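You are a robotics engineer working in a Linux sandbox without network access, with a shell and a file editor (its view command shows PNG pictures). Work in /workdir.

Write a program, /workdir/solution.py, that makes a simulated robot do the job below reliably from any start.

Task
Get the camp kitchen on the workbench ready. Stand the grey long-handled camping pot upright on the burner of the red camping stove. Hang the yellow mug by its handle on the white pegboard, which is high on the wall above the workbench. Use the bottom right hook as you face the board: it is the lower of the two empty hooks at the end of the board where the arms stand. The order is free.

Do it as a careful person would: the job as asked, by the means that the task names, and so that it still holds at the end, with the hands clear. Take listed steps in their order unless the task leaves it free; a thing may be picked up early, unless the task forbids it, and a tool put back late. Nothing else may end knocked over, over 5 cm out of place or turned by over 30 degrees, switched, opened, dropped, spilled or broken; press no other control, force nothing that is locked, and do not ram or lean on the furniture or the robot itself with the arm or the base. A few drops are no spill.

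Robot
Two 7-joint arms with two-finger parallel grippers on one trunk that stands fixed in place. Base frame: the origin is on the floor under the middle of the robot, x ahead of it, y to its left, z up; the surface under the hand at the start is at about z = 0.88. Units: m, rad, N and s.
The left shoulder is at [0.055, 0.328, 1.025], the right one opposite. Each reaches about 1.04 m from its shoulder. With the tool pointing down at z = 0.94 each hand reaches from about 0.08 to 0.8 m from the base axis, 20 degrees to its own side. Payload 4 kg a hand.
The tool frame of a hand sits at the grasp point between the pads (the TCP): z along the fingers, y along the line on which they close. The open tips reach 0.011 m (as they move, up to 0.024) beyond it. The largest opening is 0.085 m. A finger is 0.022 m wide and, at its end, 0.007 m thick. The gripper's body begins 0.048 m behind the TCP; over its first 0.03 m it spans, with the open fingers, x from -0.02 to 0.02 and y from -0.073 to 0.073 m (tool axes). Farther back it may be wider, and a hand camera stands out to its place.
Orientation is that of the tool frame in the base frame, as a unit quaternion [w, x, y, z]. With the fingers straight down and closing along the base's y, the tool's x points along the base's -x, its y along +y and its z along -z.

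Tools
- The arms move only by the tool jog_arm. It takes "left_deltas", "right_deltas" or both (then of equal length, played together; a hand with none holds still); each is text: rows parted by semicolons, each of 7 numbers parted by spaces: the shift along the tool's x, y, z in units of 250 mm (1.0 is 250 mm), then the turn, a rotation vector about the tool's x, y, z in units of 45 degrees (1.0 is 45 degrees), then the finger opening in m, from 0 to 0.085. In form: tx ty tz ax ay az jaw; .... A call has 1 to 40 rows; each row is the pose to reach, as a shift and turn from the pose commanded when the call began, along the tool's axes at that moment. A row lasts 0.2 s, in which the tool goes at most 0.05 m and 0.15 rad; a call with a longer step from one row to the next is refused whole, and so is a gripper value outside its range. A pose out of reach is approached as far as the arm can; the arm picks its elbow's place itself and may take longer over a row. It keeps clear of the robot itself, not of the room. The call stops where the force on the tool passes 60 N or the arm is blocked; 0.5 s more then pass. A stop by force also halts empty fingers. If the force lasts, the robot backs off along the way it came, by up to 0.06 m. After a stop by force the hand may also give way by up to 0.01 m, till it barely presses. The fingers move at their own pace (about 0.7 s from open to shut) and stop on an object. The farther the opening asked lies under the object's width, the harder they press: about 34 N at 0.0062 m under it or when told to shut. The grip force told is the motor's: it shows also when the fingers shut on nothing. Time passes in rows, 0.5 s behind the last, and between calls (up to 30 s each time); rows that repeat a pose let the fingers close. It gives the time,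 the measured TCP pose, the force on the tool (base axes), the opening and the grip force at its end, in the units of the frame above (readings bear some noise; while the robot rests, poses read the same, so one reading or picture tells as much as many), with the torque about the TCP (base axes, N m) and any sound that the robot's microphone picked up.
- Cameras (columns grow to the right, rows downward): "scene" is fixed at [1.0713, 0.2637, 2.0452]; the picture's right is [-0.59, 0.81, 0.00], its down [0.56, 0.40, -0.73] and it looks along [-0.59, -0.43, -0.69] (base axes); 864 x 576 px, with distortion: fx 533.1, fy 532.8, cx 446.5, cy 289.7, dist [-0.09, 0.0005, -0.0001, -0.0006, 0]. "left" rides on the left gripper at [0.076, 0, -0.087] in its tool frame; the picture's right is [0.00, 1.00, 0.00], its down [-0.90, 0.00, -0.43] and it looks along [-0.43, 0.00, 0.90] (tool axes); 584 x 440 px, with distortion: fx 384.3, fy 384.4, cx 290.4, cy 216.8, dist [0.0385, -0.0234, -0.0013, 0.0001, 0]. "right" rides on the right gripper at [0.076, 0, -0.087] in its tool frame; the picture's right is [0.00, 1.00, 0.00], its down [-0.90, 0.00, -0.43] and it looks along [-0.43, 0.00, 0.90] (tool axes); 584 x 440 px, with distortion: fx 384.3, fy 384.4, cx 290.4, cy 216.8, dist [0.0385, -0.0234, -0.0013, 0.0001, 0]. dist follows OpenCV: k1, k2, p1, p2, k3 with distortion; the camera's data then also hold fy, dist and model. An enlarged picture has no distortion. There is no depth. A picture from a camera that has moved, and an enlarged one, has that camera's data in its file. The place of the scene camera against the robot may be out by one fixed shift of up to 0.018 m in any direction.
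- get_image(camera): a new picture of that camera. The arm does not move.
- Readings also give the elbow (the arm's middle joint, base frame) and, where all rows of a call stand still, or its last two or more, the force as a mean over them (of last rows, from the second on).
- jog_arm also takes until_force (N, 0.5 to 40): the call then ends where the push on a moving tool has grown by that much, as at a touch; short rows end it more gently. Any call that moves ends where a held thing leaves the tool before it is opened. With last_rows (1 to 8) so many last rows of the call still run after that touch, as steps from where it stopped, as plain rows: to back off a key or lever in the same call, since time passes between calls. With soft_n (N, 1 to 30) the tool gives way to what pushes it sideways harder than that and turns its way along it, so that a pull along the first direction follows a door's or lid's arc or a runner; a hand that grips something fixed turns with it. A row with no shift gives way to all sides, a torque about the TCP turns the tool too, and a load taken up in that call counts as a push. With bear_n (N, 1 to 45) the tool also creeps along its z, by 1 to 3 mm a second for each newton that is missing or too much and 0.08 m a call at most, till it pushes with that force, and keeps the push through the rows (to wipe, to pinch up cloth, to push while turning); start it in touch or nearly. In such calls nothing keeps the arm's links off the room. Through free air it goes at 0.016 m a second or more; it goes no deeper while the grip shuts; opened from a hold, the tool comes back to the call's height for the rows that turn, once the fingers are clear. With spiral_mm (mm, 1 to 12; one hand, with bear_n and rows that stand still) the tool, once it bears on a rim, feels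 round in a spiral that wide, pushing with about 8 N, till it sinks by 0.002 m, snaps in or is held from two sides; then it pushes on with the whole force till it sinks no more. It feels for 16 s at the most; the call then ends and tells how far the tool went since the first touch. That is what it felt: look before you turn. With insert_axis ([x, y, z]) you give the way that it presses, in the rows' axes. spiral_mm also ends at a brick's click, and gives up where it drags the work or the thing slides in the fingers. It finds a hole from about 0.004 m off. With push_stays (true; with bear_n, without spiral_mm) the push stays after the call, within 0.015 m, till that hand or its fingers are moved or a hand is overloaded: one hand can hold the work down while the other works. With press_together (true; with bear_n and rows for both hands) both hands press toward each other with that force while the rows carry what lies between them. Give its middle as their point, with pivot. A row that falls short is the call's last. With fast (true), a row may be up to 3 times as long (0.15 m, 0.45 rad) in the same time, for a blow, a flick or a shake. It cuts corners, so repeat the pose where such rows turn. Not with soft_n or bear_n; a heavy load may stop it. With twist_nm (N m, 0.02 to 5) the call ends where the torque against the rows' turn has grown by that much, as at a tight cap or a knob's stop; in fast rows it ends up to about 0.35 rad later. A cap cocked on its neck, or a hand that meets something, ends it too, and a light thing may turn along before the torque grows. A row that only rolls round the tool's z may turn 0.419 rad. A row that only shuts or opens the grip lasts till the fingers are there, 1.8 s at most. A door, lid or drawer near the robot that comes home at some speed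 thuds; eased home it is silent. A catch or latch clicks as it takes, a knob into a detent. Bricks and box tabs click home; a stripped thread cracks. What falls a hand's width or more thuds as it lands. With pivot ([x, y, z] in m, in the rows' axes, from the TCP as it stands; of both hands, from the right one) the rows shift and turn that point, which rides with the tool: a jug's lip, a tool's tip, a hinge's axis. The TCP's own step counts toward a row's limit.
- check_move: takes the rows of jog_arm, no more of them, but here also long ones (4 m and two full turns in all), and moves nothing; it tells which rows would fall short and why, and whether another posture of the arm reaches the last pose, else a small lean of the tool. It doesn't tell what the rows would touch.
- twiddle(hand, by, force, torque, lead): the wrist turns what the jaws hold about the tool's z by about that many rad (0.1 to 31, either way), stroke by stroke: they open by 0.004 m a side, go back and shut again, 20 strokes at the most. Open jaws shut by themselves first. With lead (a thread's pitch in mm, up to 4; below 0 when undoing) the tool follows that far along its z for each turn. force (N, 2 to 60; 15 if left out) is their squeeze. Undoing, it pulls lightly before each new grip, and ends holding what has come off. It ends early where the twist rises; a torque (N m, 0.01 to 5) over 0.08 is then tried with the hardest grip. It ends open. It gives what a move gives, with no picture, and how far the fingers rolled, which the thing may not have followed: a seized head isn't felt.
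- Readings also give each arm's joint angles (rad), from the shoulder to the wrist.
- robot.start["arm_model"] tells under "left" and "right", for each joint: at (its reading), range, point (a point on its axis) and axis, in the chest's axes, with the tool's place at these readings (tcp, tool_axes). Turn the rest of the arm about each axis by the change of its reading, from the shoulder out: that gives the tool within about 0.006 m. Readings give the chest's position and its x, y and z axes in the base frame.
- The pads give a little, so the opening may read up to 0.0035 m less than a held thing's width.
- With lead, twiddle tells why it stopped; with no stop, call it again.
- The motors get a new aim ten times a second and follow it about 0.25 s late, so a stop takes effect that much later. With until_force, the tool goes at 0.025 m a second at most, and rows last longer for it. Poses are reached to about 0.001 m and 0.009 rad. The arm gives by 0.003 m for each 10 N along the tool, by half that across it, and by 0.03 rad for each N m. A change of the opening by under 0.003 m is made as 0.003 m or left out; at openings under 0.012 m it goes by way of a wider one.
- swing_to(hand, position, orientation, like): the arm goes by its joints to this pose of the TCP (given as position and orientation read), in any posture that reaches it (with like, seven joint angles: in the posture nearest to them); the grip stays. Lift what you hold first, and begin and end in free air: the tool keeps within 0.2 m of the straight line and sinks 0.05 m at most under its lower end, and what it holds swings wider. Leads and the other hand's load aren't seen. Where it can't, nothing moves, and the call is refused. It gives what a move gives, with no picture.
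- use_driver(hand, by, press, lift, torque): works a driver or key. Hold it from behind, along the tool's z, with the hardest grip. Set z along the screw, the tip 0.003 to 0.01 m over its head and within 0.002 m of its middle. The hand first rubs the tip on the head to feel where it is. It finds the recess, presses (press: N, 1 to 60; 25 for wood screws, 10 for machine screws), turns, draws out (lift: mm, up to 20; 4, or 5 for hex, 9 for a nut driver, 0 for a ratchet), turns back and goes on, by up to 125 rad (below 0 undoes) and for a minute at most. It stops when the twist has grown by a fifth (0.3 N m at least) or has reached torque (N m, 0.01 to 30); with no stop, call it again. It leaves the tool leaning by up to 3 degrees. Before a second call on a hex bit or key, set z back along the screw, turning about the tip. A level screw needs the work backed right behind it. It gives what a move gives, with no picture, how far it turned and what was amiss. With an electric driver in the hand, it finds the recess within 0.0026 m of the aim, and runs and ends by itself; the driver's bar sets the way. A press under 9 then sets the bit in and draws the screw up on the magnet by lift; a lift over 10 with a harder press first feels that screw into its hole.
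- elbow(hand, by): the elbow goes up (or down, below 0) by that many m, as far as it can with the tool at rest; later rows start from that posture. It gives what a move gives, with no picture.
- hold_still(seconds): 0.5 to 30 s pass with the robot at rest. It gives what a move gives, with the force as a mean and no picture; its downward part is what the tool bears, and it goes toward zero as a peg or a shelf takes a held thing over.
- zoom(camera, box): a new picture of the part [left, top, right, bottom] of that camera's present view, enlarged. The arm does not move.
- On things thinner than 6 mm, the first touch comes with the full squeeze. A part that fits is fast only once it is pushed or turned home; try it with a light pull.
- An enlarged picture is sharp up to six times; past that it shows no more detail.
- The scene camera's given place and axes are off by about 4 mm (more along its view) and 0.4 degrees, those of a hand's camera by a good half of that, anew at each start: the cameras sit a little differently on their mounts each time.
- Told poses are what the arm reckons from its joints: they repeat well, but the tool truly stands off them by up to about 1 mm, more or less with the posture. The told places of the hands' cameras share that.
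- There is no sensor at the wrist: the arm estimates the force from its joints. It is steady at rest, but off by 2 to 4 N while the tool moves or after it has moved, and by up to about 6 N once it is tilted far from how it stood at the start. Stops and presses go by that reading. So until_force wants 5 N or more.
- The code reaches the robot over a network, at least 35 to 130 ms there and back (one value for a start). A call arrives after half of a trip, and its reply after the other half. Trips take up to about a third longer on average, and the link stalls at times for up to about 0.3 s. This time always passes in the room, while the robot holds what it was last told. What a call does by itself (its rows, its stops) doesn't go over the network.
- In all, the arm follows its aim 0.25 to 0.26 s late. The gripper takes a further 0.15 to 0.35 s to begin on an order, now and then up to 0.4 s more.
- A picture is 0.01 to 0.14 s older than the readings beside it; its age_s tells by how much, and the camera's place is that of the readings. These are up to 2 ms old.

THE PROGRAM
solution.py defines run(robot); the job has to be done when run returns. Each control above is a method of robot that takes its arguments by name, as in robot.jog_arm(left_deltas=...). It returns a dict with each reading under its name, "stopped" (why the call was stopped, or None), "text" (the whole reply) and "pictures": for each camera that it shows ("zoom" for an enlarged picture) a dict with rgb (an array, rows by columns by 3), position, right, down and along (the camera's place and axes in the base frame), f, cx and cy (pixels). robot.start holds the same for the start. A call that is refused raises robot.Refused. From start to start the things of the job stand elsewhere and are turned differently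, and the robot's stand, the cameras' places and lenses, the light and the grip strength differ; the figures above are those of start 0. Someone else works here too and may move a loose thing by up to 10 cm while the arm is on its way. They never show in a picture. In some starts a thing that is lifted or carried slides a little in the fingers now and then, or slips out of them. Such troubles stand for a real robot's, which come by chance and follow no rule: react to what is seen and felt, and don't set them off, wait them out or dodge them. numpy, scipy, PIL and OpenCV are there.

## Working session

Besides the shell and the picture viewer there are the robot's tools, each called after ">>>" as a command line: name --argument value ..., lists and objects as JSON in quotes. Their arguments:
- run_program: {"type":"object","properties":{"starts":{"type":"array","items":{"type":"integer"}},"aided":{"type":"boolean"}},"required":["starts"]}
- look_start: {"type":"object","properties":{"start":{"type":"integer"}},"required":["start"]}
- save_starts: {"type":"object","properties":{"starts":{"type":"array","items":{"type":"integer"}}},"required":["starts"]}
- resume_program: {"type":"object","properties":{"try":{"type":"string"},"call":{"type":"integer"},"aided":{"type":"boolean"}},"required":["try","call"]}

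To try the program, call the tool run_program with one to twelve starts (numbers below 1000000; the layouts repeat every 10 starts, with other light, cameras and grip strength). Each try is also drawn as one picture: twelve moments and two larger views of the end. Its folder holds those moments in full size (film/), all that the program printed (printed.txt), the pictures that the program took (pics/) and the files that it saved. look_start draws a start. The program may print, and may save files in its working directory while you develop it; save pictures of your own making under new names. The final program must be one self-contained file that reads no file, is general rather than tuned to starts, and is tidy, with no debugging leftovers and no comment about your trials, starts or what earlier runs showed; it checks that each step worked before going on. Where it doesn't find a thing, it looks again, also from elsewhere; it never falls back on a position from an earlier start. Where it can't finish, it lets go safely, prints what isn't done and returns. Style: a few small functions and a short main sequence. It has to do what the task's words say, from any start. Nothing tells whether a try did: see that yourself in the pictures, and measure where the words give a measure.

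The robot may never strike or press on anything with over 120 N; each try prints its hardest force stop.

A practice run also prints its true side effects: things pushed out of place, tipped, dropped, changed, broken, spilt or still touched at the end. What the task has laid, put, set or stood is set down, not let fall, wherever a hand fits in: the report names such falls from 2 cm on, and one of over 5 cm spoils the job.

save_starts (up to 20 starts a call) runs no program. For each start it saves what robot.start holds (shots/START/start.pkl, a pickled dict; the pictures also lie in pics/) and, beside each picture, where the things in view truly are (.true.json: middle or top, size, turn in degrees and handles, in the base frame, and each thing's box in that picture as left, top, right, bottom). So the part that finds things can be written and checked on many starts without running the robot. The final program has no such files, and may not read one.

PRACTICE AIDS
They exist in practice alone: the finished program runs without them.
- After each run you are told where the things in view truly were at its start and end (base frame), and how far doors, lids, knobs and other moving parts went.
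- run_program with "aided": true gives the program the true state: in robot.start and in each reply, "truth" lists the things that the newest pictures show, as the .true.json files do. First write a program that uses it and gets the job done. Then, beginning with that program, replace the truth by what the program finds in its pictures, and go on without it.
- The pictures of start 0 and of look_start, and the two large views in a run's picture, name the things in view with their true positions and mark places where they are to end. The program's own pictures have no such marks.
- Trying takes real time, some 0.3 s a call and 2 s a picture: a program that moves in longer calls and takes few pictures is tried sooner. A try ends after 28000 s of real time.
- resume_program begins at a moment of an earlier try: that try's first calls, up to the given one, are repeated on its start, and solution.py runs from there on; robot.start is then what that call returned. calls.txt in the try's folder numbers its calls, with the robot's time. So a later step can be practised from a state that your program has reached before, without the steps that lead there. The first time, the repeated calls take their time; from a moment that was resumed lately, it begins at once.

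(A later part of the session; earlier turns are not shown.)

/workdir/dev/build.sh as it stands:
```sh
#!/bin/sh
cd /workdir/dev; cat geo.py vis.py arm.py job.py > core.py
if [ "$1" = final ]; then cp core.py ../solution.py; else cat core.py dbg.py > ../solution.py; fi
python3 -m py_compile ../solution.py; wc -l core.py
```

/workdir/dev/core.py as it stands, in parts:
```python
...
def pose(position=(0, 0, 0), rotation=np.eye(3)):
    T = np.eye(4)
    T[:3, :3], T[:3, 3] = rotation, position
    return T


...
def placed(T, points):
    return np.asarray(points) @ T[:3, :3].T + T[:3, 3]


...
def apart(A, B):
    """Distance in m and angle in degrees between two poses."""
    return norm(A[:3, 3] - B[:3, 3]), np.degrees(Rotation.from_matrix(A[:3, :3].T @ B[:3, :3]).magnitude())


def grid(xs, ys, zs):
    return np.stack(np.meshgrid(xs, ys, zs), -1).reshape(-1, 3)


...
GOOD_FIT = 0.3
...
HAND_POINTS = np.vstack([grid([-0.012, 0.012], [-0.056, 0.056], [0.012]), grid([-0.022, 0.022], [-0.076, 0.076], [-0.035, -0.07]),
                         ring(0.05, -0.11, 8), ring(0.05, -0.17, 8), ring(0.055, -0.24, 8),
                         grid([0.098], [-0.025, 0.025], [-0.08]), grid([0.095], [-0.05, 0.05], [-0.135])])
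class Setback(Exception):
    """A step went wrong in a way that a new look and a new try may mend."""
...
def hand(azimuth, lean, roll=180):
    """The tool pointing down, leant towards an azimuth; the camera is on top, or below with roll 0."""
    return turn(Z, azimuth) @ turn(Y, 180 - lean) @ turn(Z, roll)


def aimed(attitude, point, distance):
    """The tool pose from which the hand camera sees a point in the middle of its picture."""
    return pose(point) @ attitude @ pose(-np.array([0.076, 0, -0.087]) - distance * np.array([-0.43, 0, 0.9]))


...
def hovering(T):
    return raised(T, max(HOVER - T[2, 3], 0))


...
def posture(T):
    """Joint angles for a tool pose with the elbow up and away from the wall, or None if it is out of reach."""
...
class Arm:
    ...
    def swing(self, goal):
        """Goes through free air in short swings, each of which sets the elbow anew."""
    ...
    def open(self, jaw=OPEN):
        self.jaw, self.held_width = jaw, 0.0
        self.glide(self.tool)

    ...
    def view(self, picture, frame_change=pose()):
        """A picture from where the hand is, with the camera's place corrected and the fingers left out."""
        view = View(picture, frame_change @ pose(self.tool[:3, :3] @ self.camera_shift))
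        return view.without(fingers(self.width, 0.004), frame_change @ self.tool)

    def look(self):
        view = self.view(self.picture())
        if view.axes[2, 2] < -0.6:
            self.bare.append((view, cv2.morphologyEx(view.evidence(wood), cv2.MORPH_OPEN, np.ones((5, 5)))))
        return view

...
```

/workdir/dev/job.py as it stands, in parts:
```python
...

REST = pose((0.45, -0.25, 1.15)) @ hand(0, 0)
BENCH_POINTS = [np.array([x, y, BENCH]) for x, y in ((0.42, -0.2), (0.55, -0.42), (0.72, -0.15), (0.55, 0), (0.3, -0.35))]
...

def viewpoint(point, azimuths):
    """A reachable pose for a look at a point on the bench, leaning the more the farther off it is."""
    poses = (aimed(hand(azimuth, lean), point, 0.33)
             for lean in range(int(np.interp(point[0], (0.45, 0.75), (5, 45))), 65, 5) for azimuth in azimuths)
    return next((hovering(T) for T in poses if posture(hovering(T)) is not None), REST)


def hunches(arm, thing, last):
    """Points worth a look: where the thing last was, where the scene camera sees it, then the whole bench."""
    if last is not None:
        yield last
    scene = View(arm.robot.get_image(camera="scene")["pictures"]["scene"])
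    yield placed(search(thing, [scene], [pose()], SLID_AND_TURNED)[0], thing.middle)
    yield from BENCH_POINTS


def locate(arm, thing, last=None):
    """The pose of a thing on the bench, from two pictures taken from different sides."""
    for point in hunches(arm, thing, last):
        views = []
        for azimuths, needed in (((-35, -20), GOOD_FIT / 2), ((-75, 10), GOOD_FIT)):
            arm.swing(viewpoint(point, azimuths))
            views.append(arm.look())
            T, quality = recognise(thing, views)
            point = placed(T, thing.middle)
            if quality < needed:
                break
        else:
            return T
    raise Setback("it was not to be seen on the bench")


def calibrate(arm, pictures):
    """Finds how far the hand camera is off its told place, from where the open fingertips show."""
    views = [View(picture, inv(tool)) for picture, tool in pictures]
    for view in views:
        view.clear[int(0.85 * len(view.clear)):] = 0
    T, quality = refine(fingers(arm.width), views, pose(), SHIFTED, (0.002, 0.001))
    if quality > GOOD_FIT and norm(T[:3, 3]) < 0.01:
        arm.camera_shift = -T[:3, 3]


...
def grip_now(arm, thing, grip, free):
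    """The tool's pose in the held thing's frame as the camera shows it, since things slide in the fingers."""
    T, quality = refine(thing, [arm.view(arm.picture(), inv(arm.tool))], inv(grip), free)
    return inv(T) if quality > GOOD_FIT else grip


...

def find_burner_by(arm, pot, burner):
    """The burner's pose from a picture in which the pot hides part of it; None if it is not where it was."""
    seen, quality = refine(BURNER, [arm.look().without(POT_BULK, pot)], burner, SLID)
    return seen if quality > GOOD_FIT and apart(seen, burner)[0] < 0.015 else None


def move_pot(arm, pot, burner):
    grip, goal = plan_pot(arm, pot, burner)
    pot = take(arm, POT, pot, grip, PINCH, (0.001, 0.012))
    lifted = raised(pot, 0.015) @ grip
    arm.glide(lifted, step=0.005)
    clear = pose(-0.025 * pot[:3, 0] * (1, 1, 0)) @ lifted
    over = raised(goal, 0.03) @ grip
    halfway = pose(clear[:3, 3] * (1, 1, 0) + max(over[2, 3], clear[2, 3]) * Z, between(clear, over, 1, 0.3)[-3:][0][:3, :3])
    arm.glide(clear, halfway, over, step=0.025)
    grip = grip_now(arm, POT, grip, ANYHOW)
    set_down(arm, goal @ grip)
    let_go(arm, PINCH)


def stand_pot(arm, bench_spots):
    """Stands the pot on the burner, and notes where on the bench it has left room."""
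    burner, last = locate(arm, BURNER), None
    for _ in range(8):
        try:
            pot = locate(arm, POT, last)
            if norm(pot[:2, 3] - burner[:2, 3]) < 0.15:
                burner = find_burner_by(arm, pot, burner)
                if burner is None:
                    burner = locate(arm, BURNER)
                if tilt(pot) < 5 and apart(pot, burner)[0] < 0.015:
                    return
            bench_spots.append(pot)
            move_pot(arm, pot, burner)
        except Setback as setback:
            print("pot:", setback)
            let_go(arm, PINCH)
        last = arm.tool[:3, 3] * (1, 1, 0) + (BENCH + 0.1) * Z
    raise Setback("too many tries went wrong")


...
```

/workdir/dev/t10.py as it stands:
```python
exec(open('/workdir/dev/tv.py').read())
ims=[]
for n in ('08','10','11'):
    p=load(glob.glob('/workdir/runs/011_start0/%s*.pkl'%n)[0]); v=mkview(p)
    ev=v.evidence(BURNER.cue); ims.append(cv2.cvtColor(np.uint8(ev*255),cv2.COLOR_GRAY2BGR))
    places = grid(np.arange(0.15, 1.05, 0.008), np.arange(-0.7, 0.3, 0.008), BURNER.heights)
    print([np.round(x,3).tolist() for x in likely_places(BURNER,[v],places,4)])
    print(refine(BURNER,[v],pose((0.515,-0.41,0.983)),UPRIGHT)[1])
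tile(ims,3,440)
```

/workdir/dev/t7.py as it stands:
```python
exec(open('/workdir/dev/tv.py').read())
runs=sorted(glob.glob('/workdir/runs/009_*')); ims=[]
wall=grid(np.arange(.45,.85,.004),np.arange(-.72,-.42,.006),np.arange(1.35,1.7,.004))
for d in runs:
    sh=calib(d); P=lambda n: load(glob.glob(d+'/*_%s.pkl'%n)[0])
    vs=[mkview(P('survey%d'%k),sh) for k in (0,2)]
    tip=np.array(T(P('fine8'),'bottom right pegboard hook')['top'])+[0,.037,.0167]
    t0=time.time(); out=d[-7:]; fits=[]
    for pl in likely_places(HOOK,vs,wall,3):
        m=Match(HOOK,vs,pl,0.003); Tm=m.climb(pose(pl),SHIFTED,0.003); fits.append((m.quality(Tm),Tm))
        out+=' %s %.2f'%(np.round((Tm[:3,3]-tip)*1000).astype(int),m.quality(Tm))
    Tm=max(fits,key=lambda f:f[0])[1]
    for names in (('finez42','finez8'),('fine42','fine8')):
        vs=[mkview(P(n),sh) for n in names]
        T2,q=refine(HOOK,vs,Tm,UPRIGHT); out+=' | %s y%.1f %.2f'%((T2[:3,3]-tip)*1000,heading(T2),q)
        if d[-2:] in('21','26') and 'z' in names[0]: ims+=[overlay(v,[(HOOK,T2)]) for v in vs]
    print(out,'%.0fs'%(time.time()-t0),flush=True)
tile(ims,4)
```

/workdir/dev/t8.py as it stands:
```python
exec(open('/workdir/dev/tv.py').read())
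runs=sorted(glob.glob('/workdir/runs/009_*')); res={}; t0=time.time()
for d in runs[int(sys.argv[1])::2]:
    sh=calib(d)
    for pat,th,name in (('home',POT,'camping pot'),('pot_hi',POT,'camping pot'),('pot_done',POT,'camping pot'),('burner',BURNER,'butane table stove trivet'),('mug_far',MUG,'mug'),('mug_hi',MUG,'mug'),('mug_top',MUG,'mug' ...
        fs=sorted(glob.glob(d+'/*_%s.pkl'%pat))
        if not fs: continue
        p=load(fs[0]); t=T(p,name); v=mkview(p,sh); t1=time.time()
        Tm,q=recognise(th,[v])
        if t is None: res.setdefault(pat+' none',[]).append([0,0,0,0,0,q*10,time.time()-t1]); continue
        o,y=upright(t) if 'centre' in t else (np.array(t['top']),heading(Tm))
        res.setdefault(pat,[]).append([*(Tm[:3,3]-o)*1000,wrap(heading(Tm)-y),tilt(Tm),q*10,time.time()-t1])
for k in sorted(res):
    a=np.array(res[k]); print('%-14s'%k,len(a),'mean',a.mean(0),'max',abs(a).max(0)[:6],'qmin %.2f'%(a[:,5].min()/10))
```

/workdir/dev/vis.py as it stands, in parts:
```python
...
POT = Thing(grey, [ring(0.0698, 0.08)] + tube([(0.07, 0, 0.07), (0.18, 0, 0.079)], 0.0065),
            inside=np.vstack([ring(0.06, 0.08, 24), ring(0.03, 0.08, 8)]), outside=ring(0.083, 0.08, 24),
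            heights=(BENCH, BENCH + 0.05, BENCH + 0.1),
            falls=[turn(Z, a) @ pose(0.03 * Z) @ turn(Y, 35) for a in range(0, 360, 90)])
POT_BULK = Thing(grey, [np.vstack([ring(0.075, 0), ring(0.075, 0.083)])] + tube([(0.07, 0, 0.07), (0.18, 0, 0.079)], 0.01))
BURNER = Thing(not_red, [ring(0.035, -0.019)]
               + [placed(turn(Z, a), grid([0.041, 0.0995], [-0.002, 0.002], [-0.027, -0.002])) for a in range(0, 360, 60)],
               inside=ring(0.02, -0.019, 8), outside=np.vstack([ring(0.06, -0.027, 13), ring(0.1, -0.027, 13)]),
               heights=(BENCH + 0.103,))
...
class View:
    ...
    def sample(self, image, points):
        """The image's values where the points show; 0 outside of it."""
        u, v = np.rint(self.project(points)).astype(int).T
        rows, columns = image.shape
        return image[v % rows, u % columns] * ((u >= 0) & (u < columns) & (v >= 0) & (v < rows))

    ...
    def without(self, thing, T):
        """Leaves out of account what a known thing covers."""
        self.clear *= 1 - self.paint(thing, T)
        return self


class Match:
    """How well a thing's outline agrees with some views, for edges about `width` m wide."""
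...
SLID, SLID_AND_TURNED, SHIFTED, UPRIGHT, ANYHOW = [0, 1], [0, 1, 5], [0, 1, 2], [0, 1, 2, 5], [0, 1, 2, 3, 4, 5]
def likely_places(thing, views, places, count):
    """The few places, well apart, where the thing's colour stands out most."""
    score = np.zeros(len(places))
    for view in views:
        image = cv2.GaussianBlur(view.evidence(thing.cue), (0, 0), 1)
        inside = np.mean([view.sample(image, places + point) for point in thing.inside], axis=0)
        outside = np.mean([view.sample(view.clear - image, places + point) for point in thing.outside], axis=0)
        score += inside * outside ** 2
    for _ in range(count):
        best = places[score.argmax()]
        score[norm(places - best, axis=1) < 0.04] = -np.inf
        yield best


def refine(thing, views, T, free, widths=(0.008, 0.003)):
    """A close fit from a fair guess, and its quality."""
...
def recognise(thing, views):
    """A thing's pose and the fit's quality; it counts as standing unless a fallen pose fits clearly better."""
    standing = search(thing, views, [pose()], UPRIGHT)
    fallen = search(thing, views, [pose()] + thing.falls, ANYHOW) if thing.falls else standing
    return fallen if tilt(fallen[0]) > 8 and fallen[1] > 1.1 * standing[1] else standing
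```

```bash
cd /workdir; cat > dev/lg.sh <<'E'
#!/bin/sh
# lg.sh run from to [q]
f=$(ls -d /workdir/runs/$1*)/log.txt
if [ "$4" = q ]; then sed -n "$2,$3p" $f | sed 's/ F \[[^]]*\]//; s/ pot\[.*t[0-9]* //; s/, /,/g' | cut -c1-170
else sed -n "$2,$3p" $f | sed 's/ F \[[^]]*\]//; s/ q \[[^]]*\]//; s/, /,/g; s/ w 0\./ w/' | cut -c1-190; fi
E
chmod +x dev/lg.sh; dev/lg.sh 013 48 125 q
```

```text
   #35 pic 14 take lookmug[0.78,-0.139,0.936] y-90.0 t0
refine in take -> (0.3705 -0.1397 0.8787 y21 t0) 0.52
   #36 t70 take glide (0.4082 -0.0826 0.9348 y-33 t180) w 0.0401 q [-1.8,-0.8,-1.7,1.7,-0.8,1.3,-0.4]
   #37 pic 15 take lookmug[0.78,-0.139,0.936] y-90.0 t0
refine in take -> (0.3701 -0.1397 0.8787 y21 t0) 0.47
   #38 t72 shut glide (0.4080 -0.0830 0.9364 y-34 t179) w 0.0032 q [-1.8,-0.8,-1.7,1.7,-0.8,1.4,-0.4]
   #39 t73 move_pot glide (0.4084 -0.0817 0.9490 y-33 t179) w 0.0029 q [-1.8,-0.8,-1.7,1.7,-0.8,1.3,-0.4]
   #40 t78 move_pot glide (0.4593 -0.3713 1.0723 y56 t180) w 0.0029 q [-2.5,-0.4,-2.0,1.5,-0.3,1.5,1.5]
   #41 pic 16 move_pot grip_nowmug[0.78,-0.139,0.936] y-90.0 t0
refine in grip_now -> (0.0053 0.0541 0.0599 y-53 t173) 0.56
   #42 t79 set_down glide (0.4641 -0.3799 1.0499 y57 t174) w 0.0029 q [-2.4,-0.4,-2.0,1.6,-0.3,1.3,1.5]
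   #43 t81 set_down glide (0.4634 -0.3794 1.0392 y57 t173) w 0.0029 q [-2.4,-0.4,-2.0,1.6,-0.3,1.3,1.5]hand): the force on the tool changed by as much as was asked; the 
   #44 t82 open glide (0.4637 -0.3796 1.0393 y57 t173) w 0.0401 q [-2.4,-0.4,-2.0,1.6,-0.3,1.3,1.5]
   #45 t84 let_go glide (0.4595 -0.3732 1.1205 y57 t173) w 0.0401 q [-2.4,-0.3,-1.9,1.4,-0.2,1.5,1.4]
   #46 t86 open glide (0.4596 -0.3730 1.1202 y57 t173) w 0.0851 q [-2.4,-0.3,-1.9,1.4,-0.2,1.5,1.4]
   #47 t88 locate swing (0.4774 -0.3856 1.1577 y12 t174) w 0.0851 q [-2.4,-0.5,-1.6,1.3,-0.5,1.7,0.9]
   #48 t91 locate swing (0.4952 -0.3978 1.1958 y-35 t174) w 0.0851 q [-2.6,-0.5,-1.6,1.1,-0.6,1.9,0.1]
   #49 pic 17 locate lookmug[0.78,-0.139,0.936] y-90.0 t0
recognise in locate -> (0.5193 -0.4151 0.9819 y111 t0) 0.71
   #50 t96 locate swing (0.5132 -0.4161 1.2817 y10 t161) w 0.0851 q [-2.8,-0.4,-1.6,0.9,-0.8,2.0,0.8]
   #51 pic 18 locate lookmug[0.78,-0.139,0.936] y-90.0 t0
recognise in locate -> (0.5192 -0.4147 0.9819 y111 t0) 0.67
   #52 pic 19 find_burner_by lookmug[0.78,-0.139,0.936] y-90.0 t0
refine in find_burner_by -> (0.5154 -0.4093 0.9842 y-120 t0) 0.27
   #53 pic 20 locate hunchesmug[0.78,-0.139,0.936] y-90.0 t0
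   #54 t103 locate swing (0.5225 -0.4091 1.1835 y-35 t168) w 0.0851 q [-2.5,-0.5,-1.6,1.1,-0.6,1.7,0.1]
   #55 pic 21 locate lookmug[0.78,-0.139,0.936] y-90.0 t0
recognise in locate -> (0.4802 -0.4701 0.9922 y46 t0) 0.03
   #56 t106 locate swing (0.4588 -0.2272 1.1198 y-35 t175) w 0.0851 q [-2.0,-0.6,-1.6,1.4,-0.5,1.7,-0.3]
   #57 pic 22 locate lookmug[0.78,-0.139,0.936] y-90.0 t0
recognise in locate -> (0.4276 -0.2607 0.9920 y51 t0) 0.09
   #58 t108 locate swing (0.5482 -0.4188 1.1198 y-35 t162) w 0.0851 q [-2.4,-0.6,-1.6,1.4,-0.6,1.4,0.1]
   #59 pic 23 locate lookmug[0.78,-0.139,0.936] y-90.0 t0
recognise in locate -> (0.5522 -0.4228 0.9855 y74 t0) 0.03
   #60 t111 locate swing (0.5983 -0.2590 1.1200 y-35 t151) w 0.0851 q [-2.1,-0.6,-1.7,1.3,-0.5,1.2,-0.4]
   #61 t113 locate swing (0.6473 -0.0994 1.1199 y-35 t139) w 0.0851 q [-2.0,-0.8,-1.9,1.0,-0.2,1.2,-0.9]
   #62 pic 24 locate lookmug[0.78,-0.139,0.936] y-90.0 t0
recognise in locate -> (0.6709 -0.2693 0.9817 y71 t0) 0.04
   #63 t116 locate swing (0.5483 0.0007 1.1204 y-35 t162) w 0.0851 q [-2.1,-0.8,-2.0,0.7,-0.5,1.7,-0.9]
   #64 pic 25 locate lookmug[0.78,-0.139,0.936] y-90.0 t0
recognise in locate -> (0.4935 -0.2042 0.9838 y-61 t0) 0.04
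   #65 t119 locate swing (0.4432 -0.1886 1.1203 y-35 t169) w 0.0851 q [-1.7,-0.6,-1.5,1.4,-0.5,1.5,-0.4]
   #66 t122 locate swing (0.3385 -0.3775 1.1201 y-35 t175) w 0.0851 q [-1.8,-0.5,-1.0,1.7,-0.4,1.6,0.2]
   #67 pic 26 locate lookmug[0.78,-0.139,0.936] y-90.0 t0
recognise in locate -> (0.3578 -0.3730 0.9844 y168 t0) 0.05
PRINT pot: it was not to be seen on the bench
   #68 t123 open glide (0.3388 -0.3774 1.1202 y-35 t175) w 0.0401 q [-1.8,-0.5,-1.0,1.7,-0.4,1.6,0.2]
   #69 t125 open glide (0.3388 -0.3773 1.1202 y-35 t175) w 0.0851 q [-1.8,-0.5,-1.0,1.7,-0.4,1.6,0.2]
   #70 t127 locate swing (0.3773 -0.4051 1.1951 y-35 t175) w 0.0851 q [-2.1,-0.4,-1.2,1.4,-0.4,1.8,0.2]
   #71 pic 27 locate lookmug[0.78,-0.139,0.936] y-90.0 t0
recognise in locate -> (0.4099 -0.4426 0.9198 y86 t46) 0.19
   #72 t130 locate swing (0.4122 -0.4445 1.1854 y-68 t165) w 0.0851 q [-2.3,-0.6,-1.2,1.3,-0.5,1.7,-0.3]69 N (the readings are fro
PRINT pot: the arm did not get there
   #73 t132 open glide (0.4128 -0.4428 1.1859 y-69 t166) w 0.0401 q [-2.3,-0.6,-1.2,1.3,-0.5,1.7,-0.3]
   #74 t134 open glide (0.4128 -0.4427 1.1858 y-69 t166) w 0.0847 q [-2.3,-0.6,-1.2,1.3,-0.5,1.7,-0.3]
   #75 t136 locate swing (0.4181 -0.4304 1.1902 y-41 t177) w 0.0847 q [-2.5,-0.5,-1.4,1.2,-0.5,1.9,0.1]hand): the arm was blocked (hand on something outside); the command
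PRINT pot: the arm did not get there
   #76 t138 open glide (0.4171 -0.4299 1.1894 y-40 t179) w 0.0401 q [-2.5,-0.5,-1.5,1.2,-0.5,1.9,0.2]
   #77 t140 open glide (0.4172 -0.4291 1.1888 y-41 t178) w 0.0847 q [-2.5,-0.5,-1.5,1.2,-0.5,1.9,0.2]
   #78 t141 locate swing (0.4535 -0.4488 1.1944 y-37 t174) w 0.0844 q [-2.6,-0.5,-1.5,1.2,-0.6,1.8,0.2]
   #79 pic 28 locate lookmug[0.78,-0.139,0.936] y-90.0 t0
recognise in locate -> (0.5194 -0.4149 0.9824 y111 t0) 0.69
   #80 t145 locate swing (0.5134 -0.4161 1.2822 y10 t161) w 0.0847 q [-2.8,-0.4,-1.6,0.9,-0.8,1.9,0.8]
   #81 pic 29 locate lookmug[0.78,-0.139,0.936] y-90.0 t0
recognise in locate -> (0.5193 -0.4145 0.9820 y111 t0) 0.66
Traceback (most recent call last):
  File "solution.py",line 808,in run
    _run(_Robot(robot))
    ~~~~^^^^^^^^^^^^^^^
  File "solution.py",line 747,in run
    stand_pot(arm,spots)
    ~~~~~~~~~^^^^^^^^^^^^
  File "solution.py",line 615,in stand_pot
    if norm(pot[:2,3] - burner[:2,3]) < 0.15:
                         ~~~~~~^^^^^^^
TypeError: 'NoneType' object is not subscriptable
```

```bash
cd /workdir/dev; python3 - <<'E'
s=open('vis.py').read()
old=s[s.index("        inside = np.mean([view.sample"):s.index("    for _ in range(count):")]
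new='''        inside, outside, seen = (sum(view.sample(layer, places + point) for point in points) for layer, points in
                                 ((image, thing.inside), (image, thing.outside), (view.clear, thing.outside)))
        score += inside / len(thing.inside) - (outside + 1) / (seen + 1)
'''
s=s.replace(old,new)
open('vis.py','w').write(s)
E
python3 t10.py; python3 t7.py | cut -c1-150 & python3 t8.py 1; wait
```

```text
[[0.518, -0.42, 0.983], [0.366, -0.404, 0.983], [0.55, -0.564, 0.983], [0.654, -0.42, 0.983]]
0.41893731977392795
[[0.518, -0.42, 0.983], [0.494, -0.268, 0.983], [0.446, -0.564, 0.983], [0.566, -0.564, 0.983]]
0.424161830053341
[[0.518, -0.42, 0.983], [0.358, -0.396, 0.983], [0.574, -0.564, 0.983], [0.422, -0.244, 0.983]]
0.39390882117429143
start20 [ 0  1 -1] 0.52 [ -7  31 -25] 0.23 [ 1  0 -1] 0.51 | [ 0.4  0.9 -0. ] y0.3 0.61 | [ 0.1 -0.1  0.2] y-0.1 0.54 4s
start21 [ 1  3 -3] 0.57 [  1 -33  -6] 0.34 [ -6  31 -24] 0.24 | [ 0.3  0.9 -0.9] y0.1 0.67 | [ 0.6  0.2 -0.6] y0.0 0.56 3s
start22 [ 1 -7  3] 0.60 [  2 -47   3] 0.38 [ -7  36 -24] 0.25 | [ 0.3 -0.4  0.4] y0.2 0.67 | [ 0.4  1.  -0.8] y0.0 0.60 4s
start23 [ 1 -1  0] 0.50 [ -7  23 -16] 0.38 [-11  -5 -33] 0.20 | [ 0.4  0.3 -0. ] y0.2 0.64 | [0.5 0.2 0.1] y0.2 0.55 4s
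start24 [-1 -2  2] 0.63 [-1 -2  2] 0.64 [  1 -58   7] 0.30 | [-0.6  0.9  1.1] y0.2 0.66 | [-0.7  0.4  0.9] y-0.2 0.60 7s
start25 [-3 11 -7] 0.42 [ 0 -1 -1] 0.45 [ -6  20 -14] 0.37 | [-1.   0.6  0.8] y0.1 0.63 | [-0.7  0.2  0.6] y-0.1 0.52 6s
start26 [ 1 -1  0] 0.66 [  1 -36   1] 0.36 [ -38  -79 -215] 0.20 | [ 1.1 -1.7  1. ] y-0.0 0.69 | [0.7 0.3 0.1] y0.3 0.62 4s
start27 [ 0  3 -1] 0.52 [ -7  45 -12] 0.30 [ 12 -42  19] 0.35 | [ 0.3 -1.   0.5] y-0.3 0.65 | [ 0.4 -0.6 -0.1] y-0.2 0.57 6s
start28 [ 0 -1  0] 0.47 [ 0 -1  1] 0.48 [ -38  -65 -216] 0.18 | [ 0.2 -1.   0.6] y-0.4 0.52 | [-0.1  1.9 -2.9] y-0.8 0.42 5s
start29 [ 0 -1 -1] 0.55 [-1  5 -4] 0.56 [ 0  3 -3] 0.58 | [-0.2 -1.   0.2] y0.2 0.64 | [-0.3  0.2 -1.2] y-0.3 0.57 4s
start33 [ 3 -5  6] 0.57 [ -8  32 -12] 0.39 [ 12 -40  24] 0.38 | [0.2 2.5 0.6] y0.3 0.66 | [0.4 2.9 0.1] y0.4 0.61 6s
start37 [ 0  9 -6] 0.43 [ -6  51 -14] 0.27 [  7 -14   7] 0.33 | [0.5 0.1 0.8] y0.4 0.67 | [0.5 1.3 0.1] y0.3 0.54 5s
burner         6 mean [ 0.8 -0.2 -0.1  0.   0.   6.   0.4] max [1.8 1.3 1.1 0.  0.  6.5] qmin 0.57
burner none    6 mean [0.  0.  0.  0.  0.  0.3 2.6] max [0.  0.  0.  0.  0.  0.4] qmin 0.03
home           6 mean [-0.1  0.  -1.1  0.8  0.   4.5  2. ] max [1.3 1.3 2.4 1.4 0.  4.8] qmin 0.41
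mug_far        6 mean [ 4.2  0.1 -3.3  1.4  0.   4.3  2.8] max [8.7 2.  6.7 2.  0.  4.6] qmin 0.35
mug_hi         6 mean [1.  0.2 0.2 1.8 0.  5.4 2.9] max [1.8 0.9 1.9 2.2 0.  5.6] qmin 0.49
mug_hi none    6 mean [0.  0.  0.  0.  0.  0.5 0.4] max [0.  0.  0.  0.  0.  0.5] qmin 0.04
mug_top        5 mean [ 0.5  0.2 -0.1  0.1  0.   5.8  2.8] max [1.1 1.2 0.5 0.7 0.  6.2] qmin 0.54
mug_top none   5 mean [0.  0.  0.  0.  0.  2.  1.7] max [0.  0.  0.  0.  0.  2.4] qmin 0.13
pot_done       6 mean [-0.   0.  -0.3 -0.   0.   5.9  2.6] max [1.5 0.8 1.5 0.6 0.  6.4] qmin 0.45
pot_hi         6 mean [-0.  -0.6 -0.6  0.4  0.   4.4  2.3] max [1.1 1.4 2.1 1.2 0.  4.9] qmin 0.37
```

```bash
cd /workdir/dev; python3 - <<'E'
s=open('job.py').read()
old=s[s.index("def viewpoint("):s.index("def hunches(")]
new='''def viewpoints(point):
    """Reachable poses for a look at a point on the bench that keep off the wall; the steepest come first."""
    leans = range(int(np.interp(point[0], (0.45, 0.75), (15, 45))), 70, 10)
    poses = [hovering(aimed(hand(azimuth, lean), point, 0.33)) for lean in leans for azimuth in (-35, -80, 10)]
    return [T for T in poses if posture(T) is not None and placed(T, HAND_POINTS)[:, 1].min() > WALL_SIDE]


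'''
s=s.replace(old,new)
s=s.replace("REST = pose(","WALL_SIDE = -0.44\nREST = pose(")
old=s[s.index("def locate("):s.index("def calibrate(")]
new='''def locate(arm, thing, last=None):
    """The pose of a thing on the bench, from two pictures taken from different sides."""
    for point in hunches(arm, thing, last):
        arm.swing(next(iter(viewpoints(point)), REST))
        first = arm.look()
        T, quality = recognise(thing, [first])
        if quality > GOOD_FIT / 2:
            arm.swing(next((other for other in viewpoints(placed(T, thing.middle)) if apart(other, arm.tool)[1] > 28), REST))
            T, quality = recognise(thing, [first, arm.look()])
            if quality > GOOD_FIT:
                return T
    raise Setback("it was not to be seen on the bench")


'''
s=s.replace(old,new)
old=s[s.index("def find_burner_by("):s.index("def move_pot(")]
new='''def follow_burner(arm, pot, burner):
    """The burner's pose, at or near where it was, from a picture in which the pot may hide its middle."""
    views = [arm.look().without(POT_BULK, pot)]
    shifts = np.arange(-0.12, 0.12, 0.006)
    guesses = [pose(shift) @ burner for shift in grid(shifts, shifts, [0])]
    for guess in (burner, max(guesses, key=Match(BURNER, views, burner[:3, 3], 0.008).score)):
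        seen, quality = refine(BURNER, views, guess, SLID)
        if quality > GOOD_FIT / 2:
            return seen
    return locate(arm, BURNER, burner[:3, 3])


'''
s=s.replace(old,new)
s=s.replace('''                burner = find_burner_by(arm, pot, burner)
                if burner is None:
                    burner = locate(arm, BURNER)
''','''                burner = follow_burner(arm, pot, burner)
''')
s=s.replace("grip_now(arm, POT, grip, ANYHOW)","grip_now(arm, POT, grip, [0, 2, 3, 4])")
open('job.py','w').write(s)
E
sh build.sh
```

```text
751 core.py
```

>>> run_program --starts '[0]' --aided true

```text
start 0: the program ran to its end; ended at 485 s after 243 calls; force stops 0; side effects: none; picture: runs/014_start0/film.png
truly, at the start (base frame, m): camping pot middle [0.424, -0.12, 0.923], turned 110.0 degrees; butane table stove trivet top [0.515, -0.41, 0.983], turned 180.0 degrees; mug middle [0.78, -0.139, 0.936], turned -90.0 degrees; bottom right pegboard hook top [0.632, -0.571, 1.553], turned 180.0 degrees; butane table stove knob middle [0.355, -0.271, 0.918], turned to 0.0 degrees (shut 0.0, open 180.0); butane canister middle [0.353, -0.41, 0.922], turned 180.0 degrees; butane table stove canister lock middle [0.333, -0.472, 0.936], slid to 0.0 (shut 0.0, open 0.016); butane table stove middle [0.47, -0.41, 0.931], turned 180.0 degrees; chalk drawer middle [0.384, -0.562, 1.278], slid to 0.0 (shut 0.0, open 0.105); felt pads drawer middle [0.281, -0.562, 1.278], slid to 0.0 (shut 0.0, open 0.105); eyelets drawer middle [0.384, -0.562, 1.346], slid to 0.0 (shut 0.0, open 0.105); rivets drawer middle [0.281, -0.562, 1.346], slid to 0.0 (shut 0.0, open 0.105); empty seltzer can middle [0.58, -0.16, 0.941], turned -20.0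 degrees; fuses drawer middle [0.384, -0.562, 1.414], slid to 0.0 (shut 0.0, open 0.105); cotters drawer middle [0.178, -0.562, 1.346], slid to 0.0 (shut 0.0, open 0.105); can crusher lever middle [0.731, -0.329, 1.231], turned to 88.0 degrees (shut 0.0, open 88.0)
truly, at the end (base frame, m): camping pot middle [0.498, -0.356, 1.026], turned -160.0 degrees; butane table stove trivet top [0.515, -0.41, 0.983], turned 180.0 degrees; mug middle [0.636, -0.56, 1.509], turned -176.0 degrees; bottom right pegboard hook top [0.632, -0.571, 1.553], turned 180.0 degrees; can crusher lever middle [0.731, -0.328, 1.231], turned to 87.1 degrees (shut 0.0, open 88.0); fuses drawer middle [0.384, -0.562, 1.414], slid to 0.0 (shut 0.0, open 0.105); eyelets drawer middle [0.384, -0.562, 1.346], slid to 0.0 (shut 0.0, open 0.105); screws drawer middle [0.384, -0.562, 1.482], slid to 0.0 (shut 0.0, open 0.105); chalk drawer middle [0.384, -0.562, 1.278], slid to 0.0 (shut 0.0, open 0.105); can crusher ram middle [0.75, -0.25, 1.107], slid to 0.1138 (shut 0.0, open 0.115); braces drawer middle [0.384, -0.562, 1.55], slid to 0.0 (shut 0.0, open 0.105); wire nuts drawer middle [0.281, -0.562, 1.414], slid to 0.0 (shut 0.0, open 0.105); rivets drawer middle [0.281, -0.562, 1.346], slid to 0.0 (shut 0.0, open 0.105); anchors drawer middle [0.281, -0.562, 1.482], slid to 0.0 (shut 0.0, open 0.105); felt pads drawer middle [0.281, -0.562, 1.278], slid to 0.0 (shut 0.0, open 0.105); small nuts drawer middle [0.384, -0.562, 1.618], slid to 0.0 (shut 0.0, open 0.105)
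truly, parts that move: butane table stove knob turns from 0 (shut) to 180 (open) degrees: 0 at the start, 0 to 0 on the way, 0 at the end; butane table stove canister lock slides from 0 (shut) to 16 (open) mm: 0 at the start, 0 to 0 on the way, 0 at the end; chalk drawer slides from 0 (shut) to 105 (open) mm: 0 at the start, 0 to 0 on the way, 0 at the end; felt pads drawer slides from 0 (shut) to 105 (open) mm: 0 at the start, 0 to 0 on the way, 0 at the end; eyelets drawer slides from 0 (shut) to 105 (open) mm: 0 at the start, 0 to 0 on the way, 0 at the end; rivets drawer slides from 0 (shut) to 105 (open) mm: 0 at the start, 0 to 0 on the way, 0 at the end; fuses drawer slides from 0 (shut) to 105 (open) mm: 0 at the start, 0 to 0 on the way, 0 at the end; cotters drawer slides from 0 (shut) to 105 (open) mm: 0 at the start, 0 to 0 on the way, 0 at the end
mug: it is not where it was
mug: it is not where it was
mug: it is not where it was
mug: it is not where it was
mug: it is not where it was
mug: its handle did not go over the hook
```

```bash
cd /workdir; grep -n "refine\|recog\|plan_\|PRINT\|STOP\|REFUSED\|hangs\|thread_mug in" runs/014_start0/log.txt | sed 's/ F \[[^]]*\]//; s/ q \[[^]]*\]//; s/, /,/g; s/ w 0\./ w/; s/pot\[[^]]*\] y[-0-9.]* t[0-9]* //' | cut -c1-170 | sed -n 8,90p
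```

```text
30:recognise in locate -> (0.5165 -0.4103 0.9842 y-180 t0) 0.51
33:recognise in locate -> (0.5165 -0.4107 0.9843 y-180 t0) 0.52
37:recognise in locate -> (0.3715 -0.1398 0.8795 y20 t0) 0.43
40:recognise in locate -> (0.3713 -0.1402 0.8788 y20 t0) 0.43
41:plan_pot in move_pot -> (0.0554 0.0403 0.0570 y-54 t180) (0.5165 -0.4107 0.9843 y110 t0)
46:refine in take -> (0.3706 -0.1394 0.8788 y20 t0) 0.53
49:refine in take -> (0.3704 -0.1392 0.8788 y20 t0) 0.54
52:refine in take -> (0.3700 -0.1393 0.8788 y20 t0) 0.49
57:refine in grip_now -> (-0.0005 0.0586 0.0576 y-54 t173) 0.40
59:   #43 t84 set_down glide (0.4624 -0.3739 1.0378 y56 t173) w0029 mug[0.78,-0.139,0.936] y-90.0 t0 STOP stopped in row 7 (right hand): the force on the tool changed by 
66:recognise in locate -> (0.5184 -0.4086 0.9826 y110 t0) 0.69
69:recognise in locate -> (0.5185 -0.4093 0.9821 y110 t0) 0.64
71:refine in follow_burner -> (0.5159 -0.4115 0.9843 y-180 t0) 0.32
76:recognise in locate -> (0.7815 -0.1197 0.8888 y-88 t0) 0.46
79:recognise in locate -> (0.7814 -0.1196 0.8883 y-89 t0) 0.47
80:plan_mug in hang_mug -> (0.0000 0.0000 0.0750 y130 t145) (0.3900 -0.1333 0.8800 y-30 t0)
85:refine in take -> (0.7803 -0.1198 0.8883 y-89 t0) 0.61
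86:   #63 t127 take glide (0.7533 -0.1417 1.0120 y42 t146) w0851 mug[0.78,-0.139,0.936] y-90.0 t0 STOP stopped in row 3 (right hand): the force on the tool changed by as 
88:refine in take -> (0.7802 -0.1194 0.8883 y-89 t0) 0.63
89:PRINT mug: it is not where it was
96:recognise in locate -> (0.7818 -0.1200 0.8880 y-88 t0) 0.47
99:recognise in locate -> (0.7813 -0.1198 0.8883 y-89 t0) 0.47
100:plan_mug in hang_mug -> (0.0000 0.0000 0.0750 y130 t145) (0.3900 -0.1333 0.8800 y-30 t0)
105:refine in take -> (0.7800 -0.1197 0.8883 y-89 t0) 0.61
106:   #77 t158 take glide (0.7498 -0.1444 1.0208 y42 t146) w0851 mug[0.78,-0.139,0.936] y-90.0 t0 STOP stopped in row 2 (right hand): the force on the tool changed by as
108:refine in take -> (0.7804 -0.1195 0.8883 y-89 t0) 0.62
109:PRINT mug: it is not where it was
116:recognise in locate -> (0.7813 -0.1201 0.8885 y-89 t0) 0.48
119:recognise in locate -> (0.7811 -0.1200 0.8887 y-89 t0) 0.48
120:plan_mug in hang_mug -> (0.0000 0.0000 0.0750 y130 t145) (0.3900 -0.1333 0.8800 y-30 t0)
125:refine in take -> (0.7805 -0.1198 0.8887 y-89 t0) 0.57
126:   #91 t189 take glide (0.7478 -0.1455 1.0240 y42 t145) w0851 mug[0.78,-0.139,0.936] y-90.0 t0 STOP stopped in row 2 (right hand): the force on the tool changed by as
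128:refine in take -> (0.7802 -0.1195 0.8887 y-89 t0) 0.60
129:PRINT mug: it is not where it was
136:recognise in locate -> (0.7814 -0.1196 0.8888 y-88 t0) 0.48
139:recognise in locate -> (0.7816 -0.1197 0.8880 y-89 t0) 0.47
140:plan_mug in hang_mug -> (0.0000 0.0000 0.0750 y130 t145) (0.3900 -0.1333 0.8800 y-30 t0)
145:refine in take -> (0.7802 -0.1194 0.8880 y-89 t0) 0.61
146:   #105 t220 take glide (0.7497 -0.1442 1.0210 y41 t146) w0851 mug[0.78,-0.139,0.936] y-90.0 t0 STOP stopped in row 2 (right hand): the force on the tool changed by a
148:refine in take -> (0.7804 -0.1195 0.8880 y-89 t0) 0.63
149:PRINT mug: it is not where it was
156:recognise in locate -> (0.7816 -0.1200 0.8879 y-88 t0) 0.49
159:recognise in locate -> (0.7813 -0.1198 0.8884 y-89 t0) 0.48
160:plan_mug in hang_mug -> (0.0000 0.0000 0.0750 y130 t145) (0.3900 -0.1333 0.8800 y-30 t0)
165:refine in take -> (0.7801 -0.1194 0.8884 y-89 t0) 0.60
166:   #119 t250 take glide (0.7460 -0.1468 1.0274 y42 t146) w0851 mug[0.78,-0.139,0.936] y-90.0 t0 STOP stopped in row 1 (right hand): the force on the tool changed by a
168:refine in take -> (0.7801 -0.1194 0.8884 y-89 t0) 0.61
169:PRINT mug: it is not where it was
176:recognise in locate -> (0.7816 -0.1200 0.8879 y-88 t0) 0.47
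179:recognise in locate -> (0.7814 -0.1201 0.8880 y-89 t0) 0.47
180:plan_mug in hang_mug -> (0.0000 0.0000 0.0750 y130 t145) (0.3900 -0.1333 0.8800 y-30 t0)
185:refine in take -> (0.7802 -0.1195 0.8880 y-89 t0) 0.62
188:refine in take -> (0.7804 -0.1193 0.8880 y-89 t0) 0.65
191:refine in take -> (0.7801 -0.1196 0.8880 y-89 t0) 0.71
198:refine in grip_now -> (-0.0454 -0.0000 0.0609 y124 t143) 0.67
200:   #144 t299 set_down glide (0.3905 -0.1330 0.9557 y100 t144) w08 mug[0.407,-0.142,0.928] y-31.0 t1 STOP stopped in row 9 (right hand): the force on the tool changed 
208:recognise in locate -> (0.3917 -0.1317 0.8782 y-30 t0) 0.68
211:recognise in locate -> (0.3919 -0.1318 0.8781 y-30 t0) 0.70
212:plan_mug in hang_mug -> (0.0000 0.0000 0.0750 y130 t120) None
215:   REFUSED swing_to ['take','swing'] it found no way there; nothing moved
217:   REFUSED swing_to ['take','swing'] it found no way there; nothing moved
222:refine in take -> (0.3921 -0.1364 0.8781 y-30 t0) 0.49
225:refine in take -> (0.3921 -0.1350 0.8781 y-30 t0) 0.41
228:refine in take -> (0.3919 -0.1355 0.8781 y-30 t0) 0.55
236:refine in grip_now -> (0.0757 0.0000 0.0429 y112 t119) 0.35
240:   #175 t362 thread_mug glide (0.5962 -0.5064 1.5195 y29 t81) w0792 mug[0.628,-0.51,1.535] y-85.0 t89 STOP stopped in row 5 (right hand): the force on the tool change
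242:thread_mug in <genexpr> -> False
245:refine in grip_now -> (0.0758 0.0000 0.0430 y113 t120) 0.35
249:   #182 t372 thread_mug glide (0.5962 -0.5053 1.5211 y30 t80) w0792 mug[0.625,-0.51,1.537] y-87.0 t90 STOP stopped in row 5 (right hand): the force on the tool change
251:thread_mug in <genexpr> -> False
254:refine in grip_now -> (0.0697 0.0000 0.0410 y112 t119) 0.43
258:   #189 t383 thread_mug glide (0.6030 -0.5083 1.5191 y29 t81) w0792 mug[0.632,-0.513,1.534] y-88.0 t89 STOP stopped in row 5 (right hand): the force on the tool chang
260:thread_mug in <genexpr> -> False
262:   REFUSED swing_to ['hook_mug','swing'] it found no way there; nothing moved
266:   #195 t398 set_down glide (0.3916 -0.1343 0.9641 y100 t120) w0796 mug[0.407,-0.137,0.929] y-29.0 t4 STOP stopped in row 3 (right hand): the force on the tool change
267:   #196 t399 set_down glide (0.3911 -0.1343 0.9640 y99 t120) w0796 mug[0.406,-0.137,0.929] y-29.0 t4 STOP stopped in row 3 (right hand): the force on the tool changed
268:   #197 t400 set_down glide (0.3911 -0.1346 0.9642 y99 t120) w0796 mug[0.406,-0.137,0.929] y-29.0 t4 STOP stopped in row 2 (right hand): the force on the tool changed
269:PRINT mug: its handle did not go over the hook
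273:   REFUSED swing_to ['locate','swing'] it found no way there; nothing moved
278:recognise in locate -> (0.3904 -0.1246 0.8782 y-28 t0) 0.66
281:recognise in locate -> (0.3903 -0.1245 0.8781 y-28 t0) 0.69
282:plan_mug in hang_mug -> (0.0000 0.0000 0.0750 y130 t120) None
285:   REFUSED swing_to ['take','swing'] it found no way there; nothing moved
```

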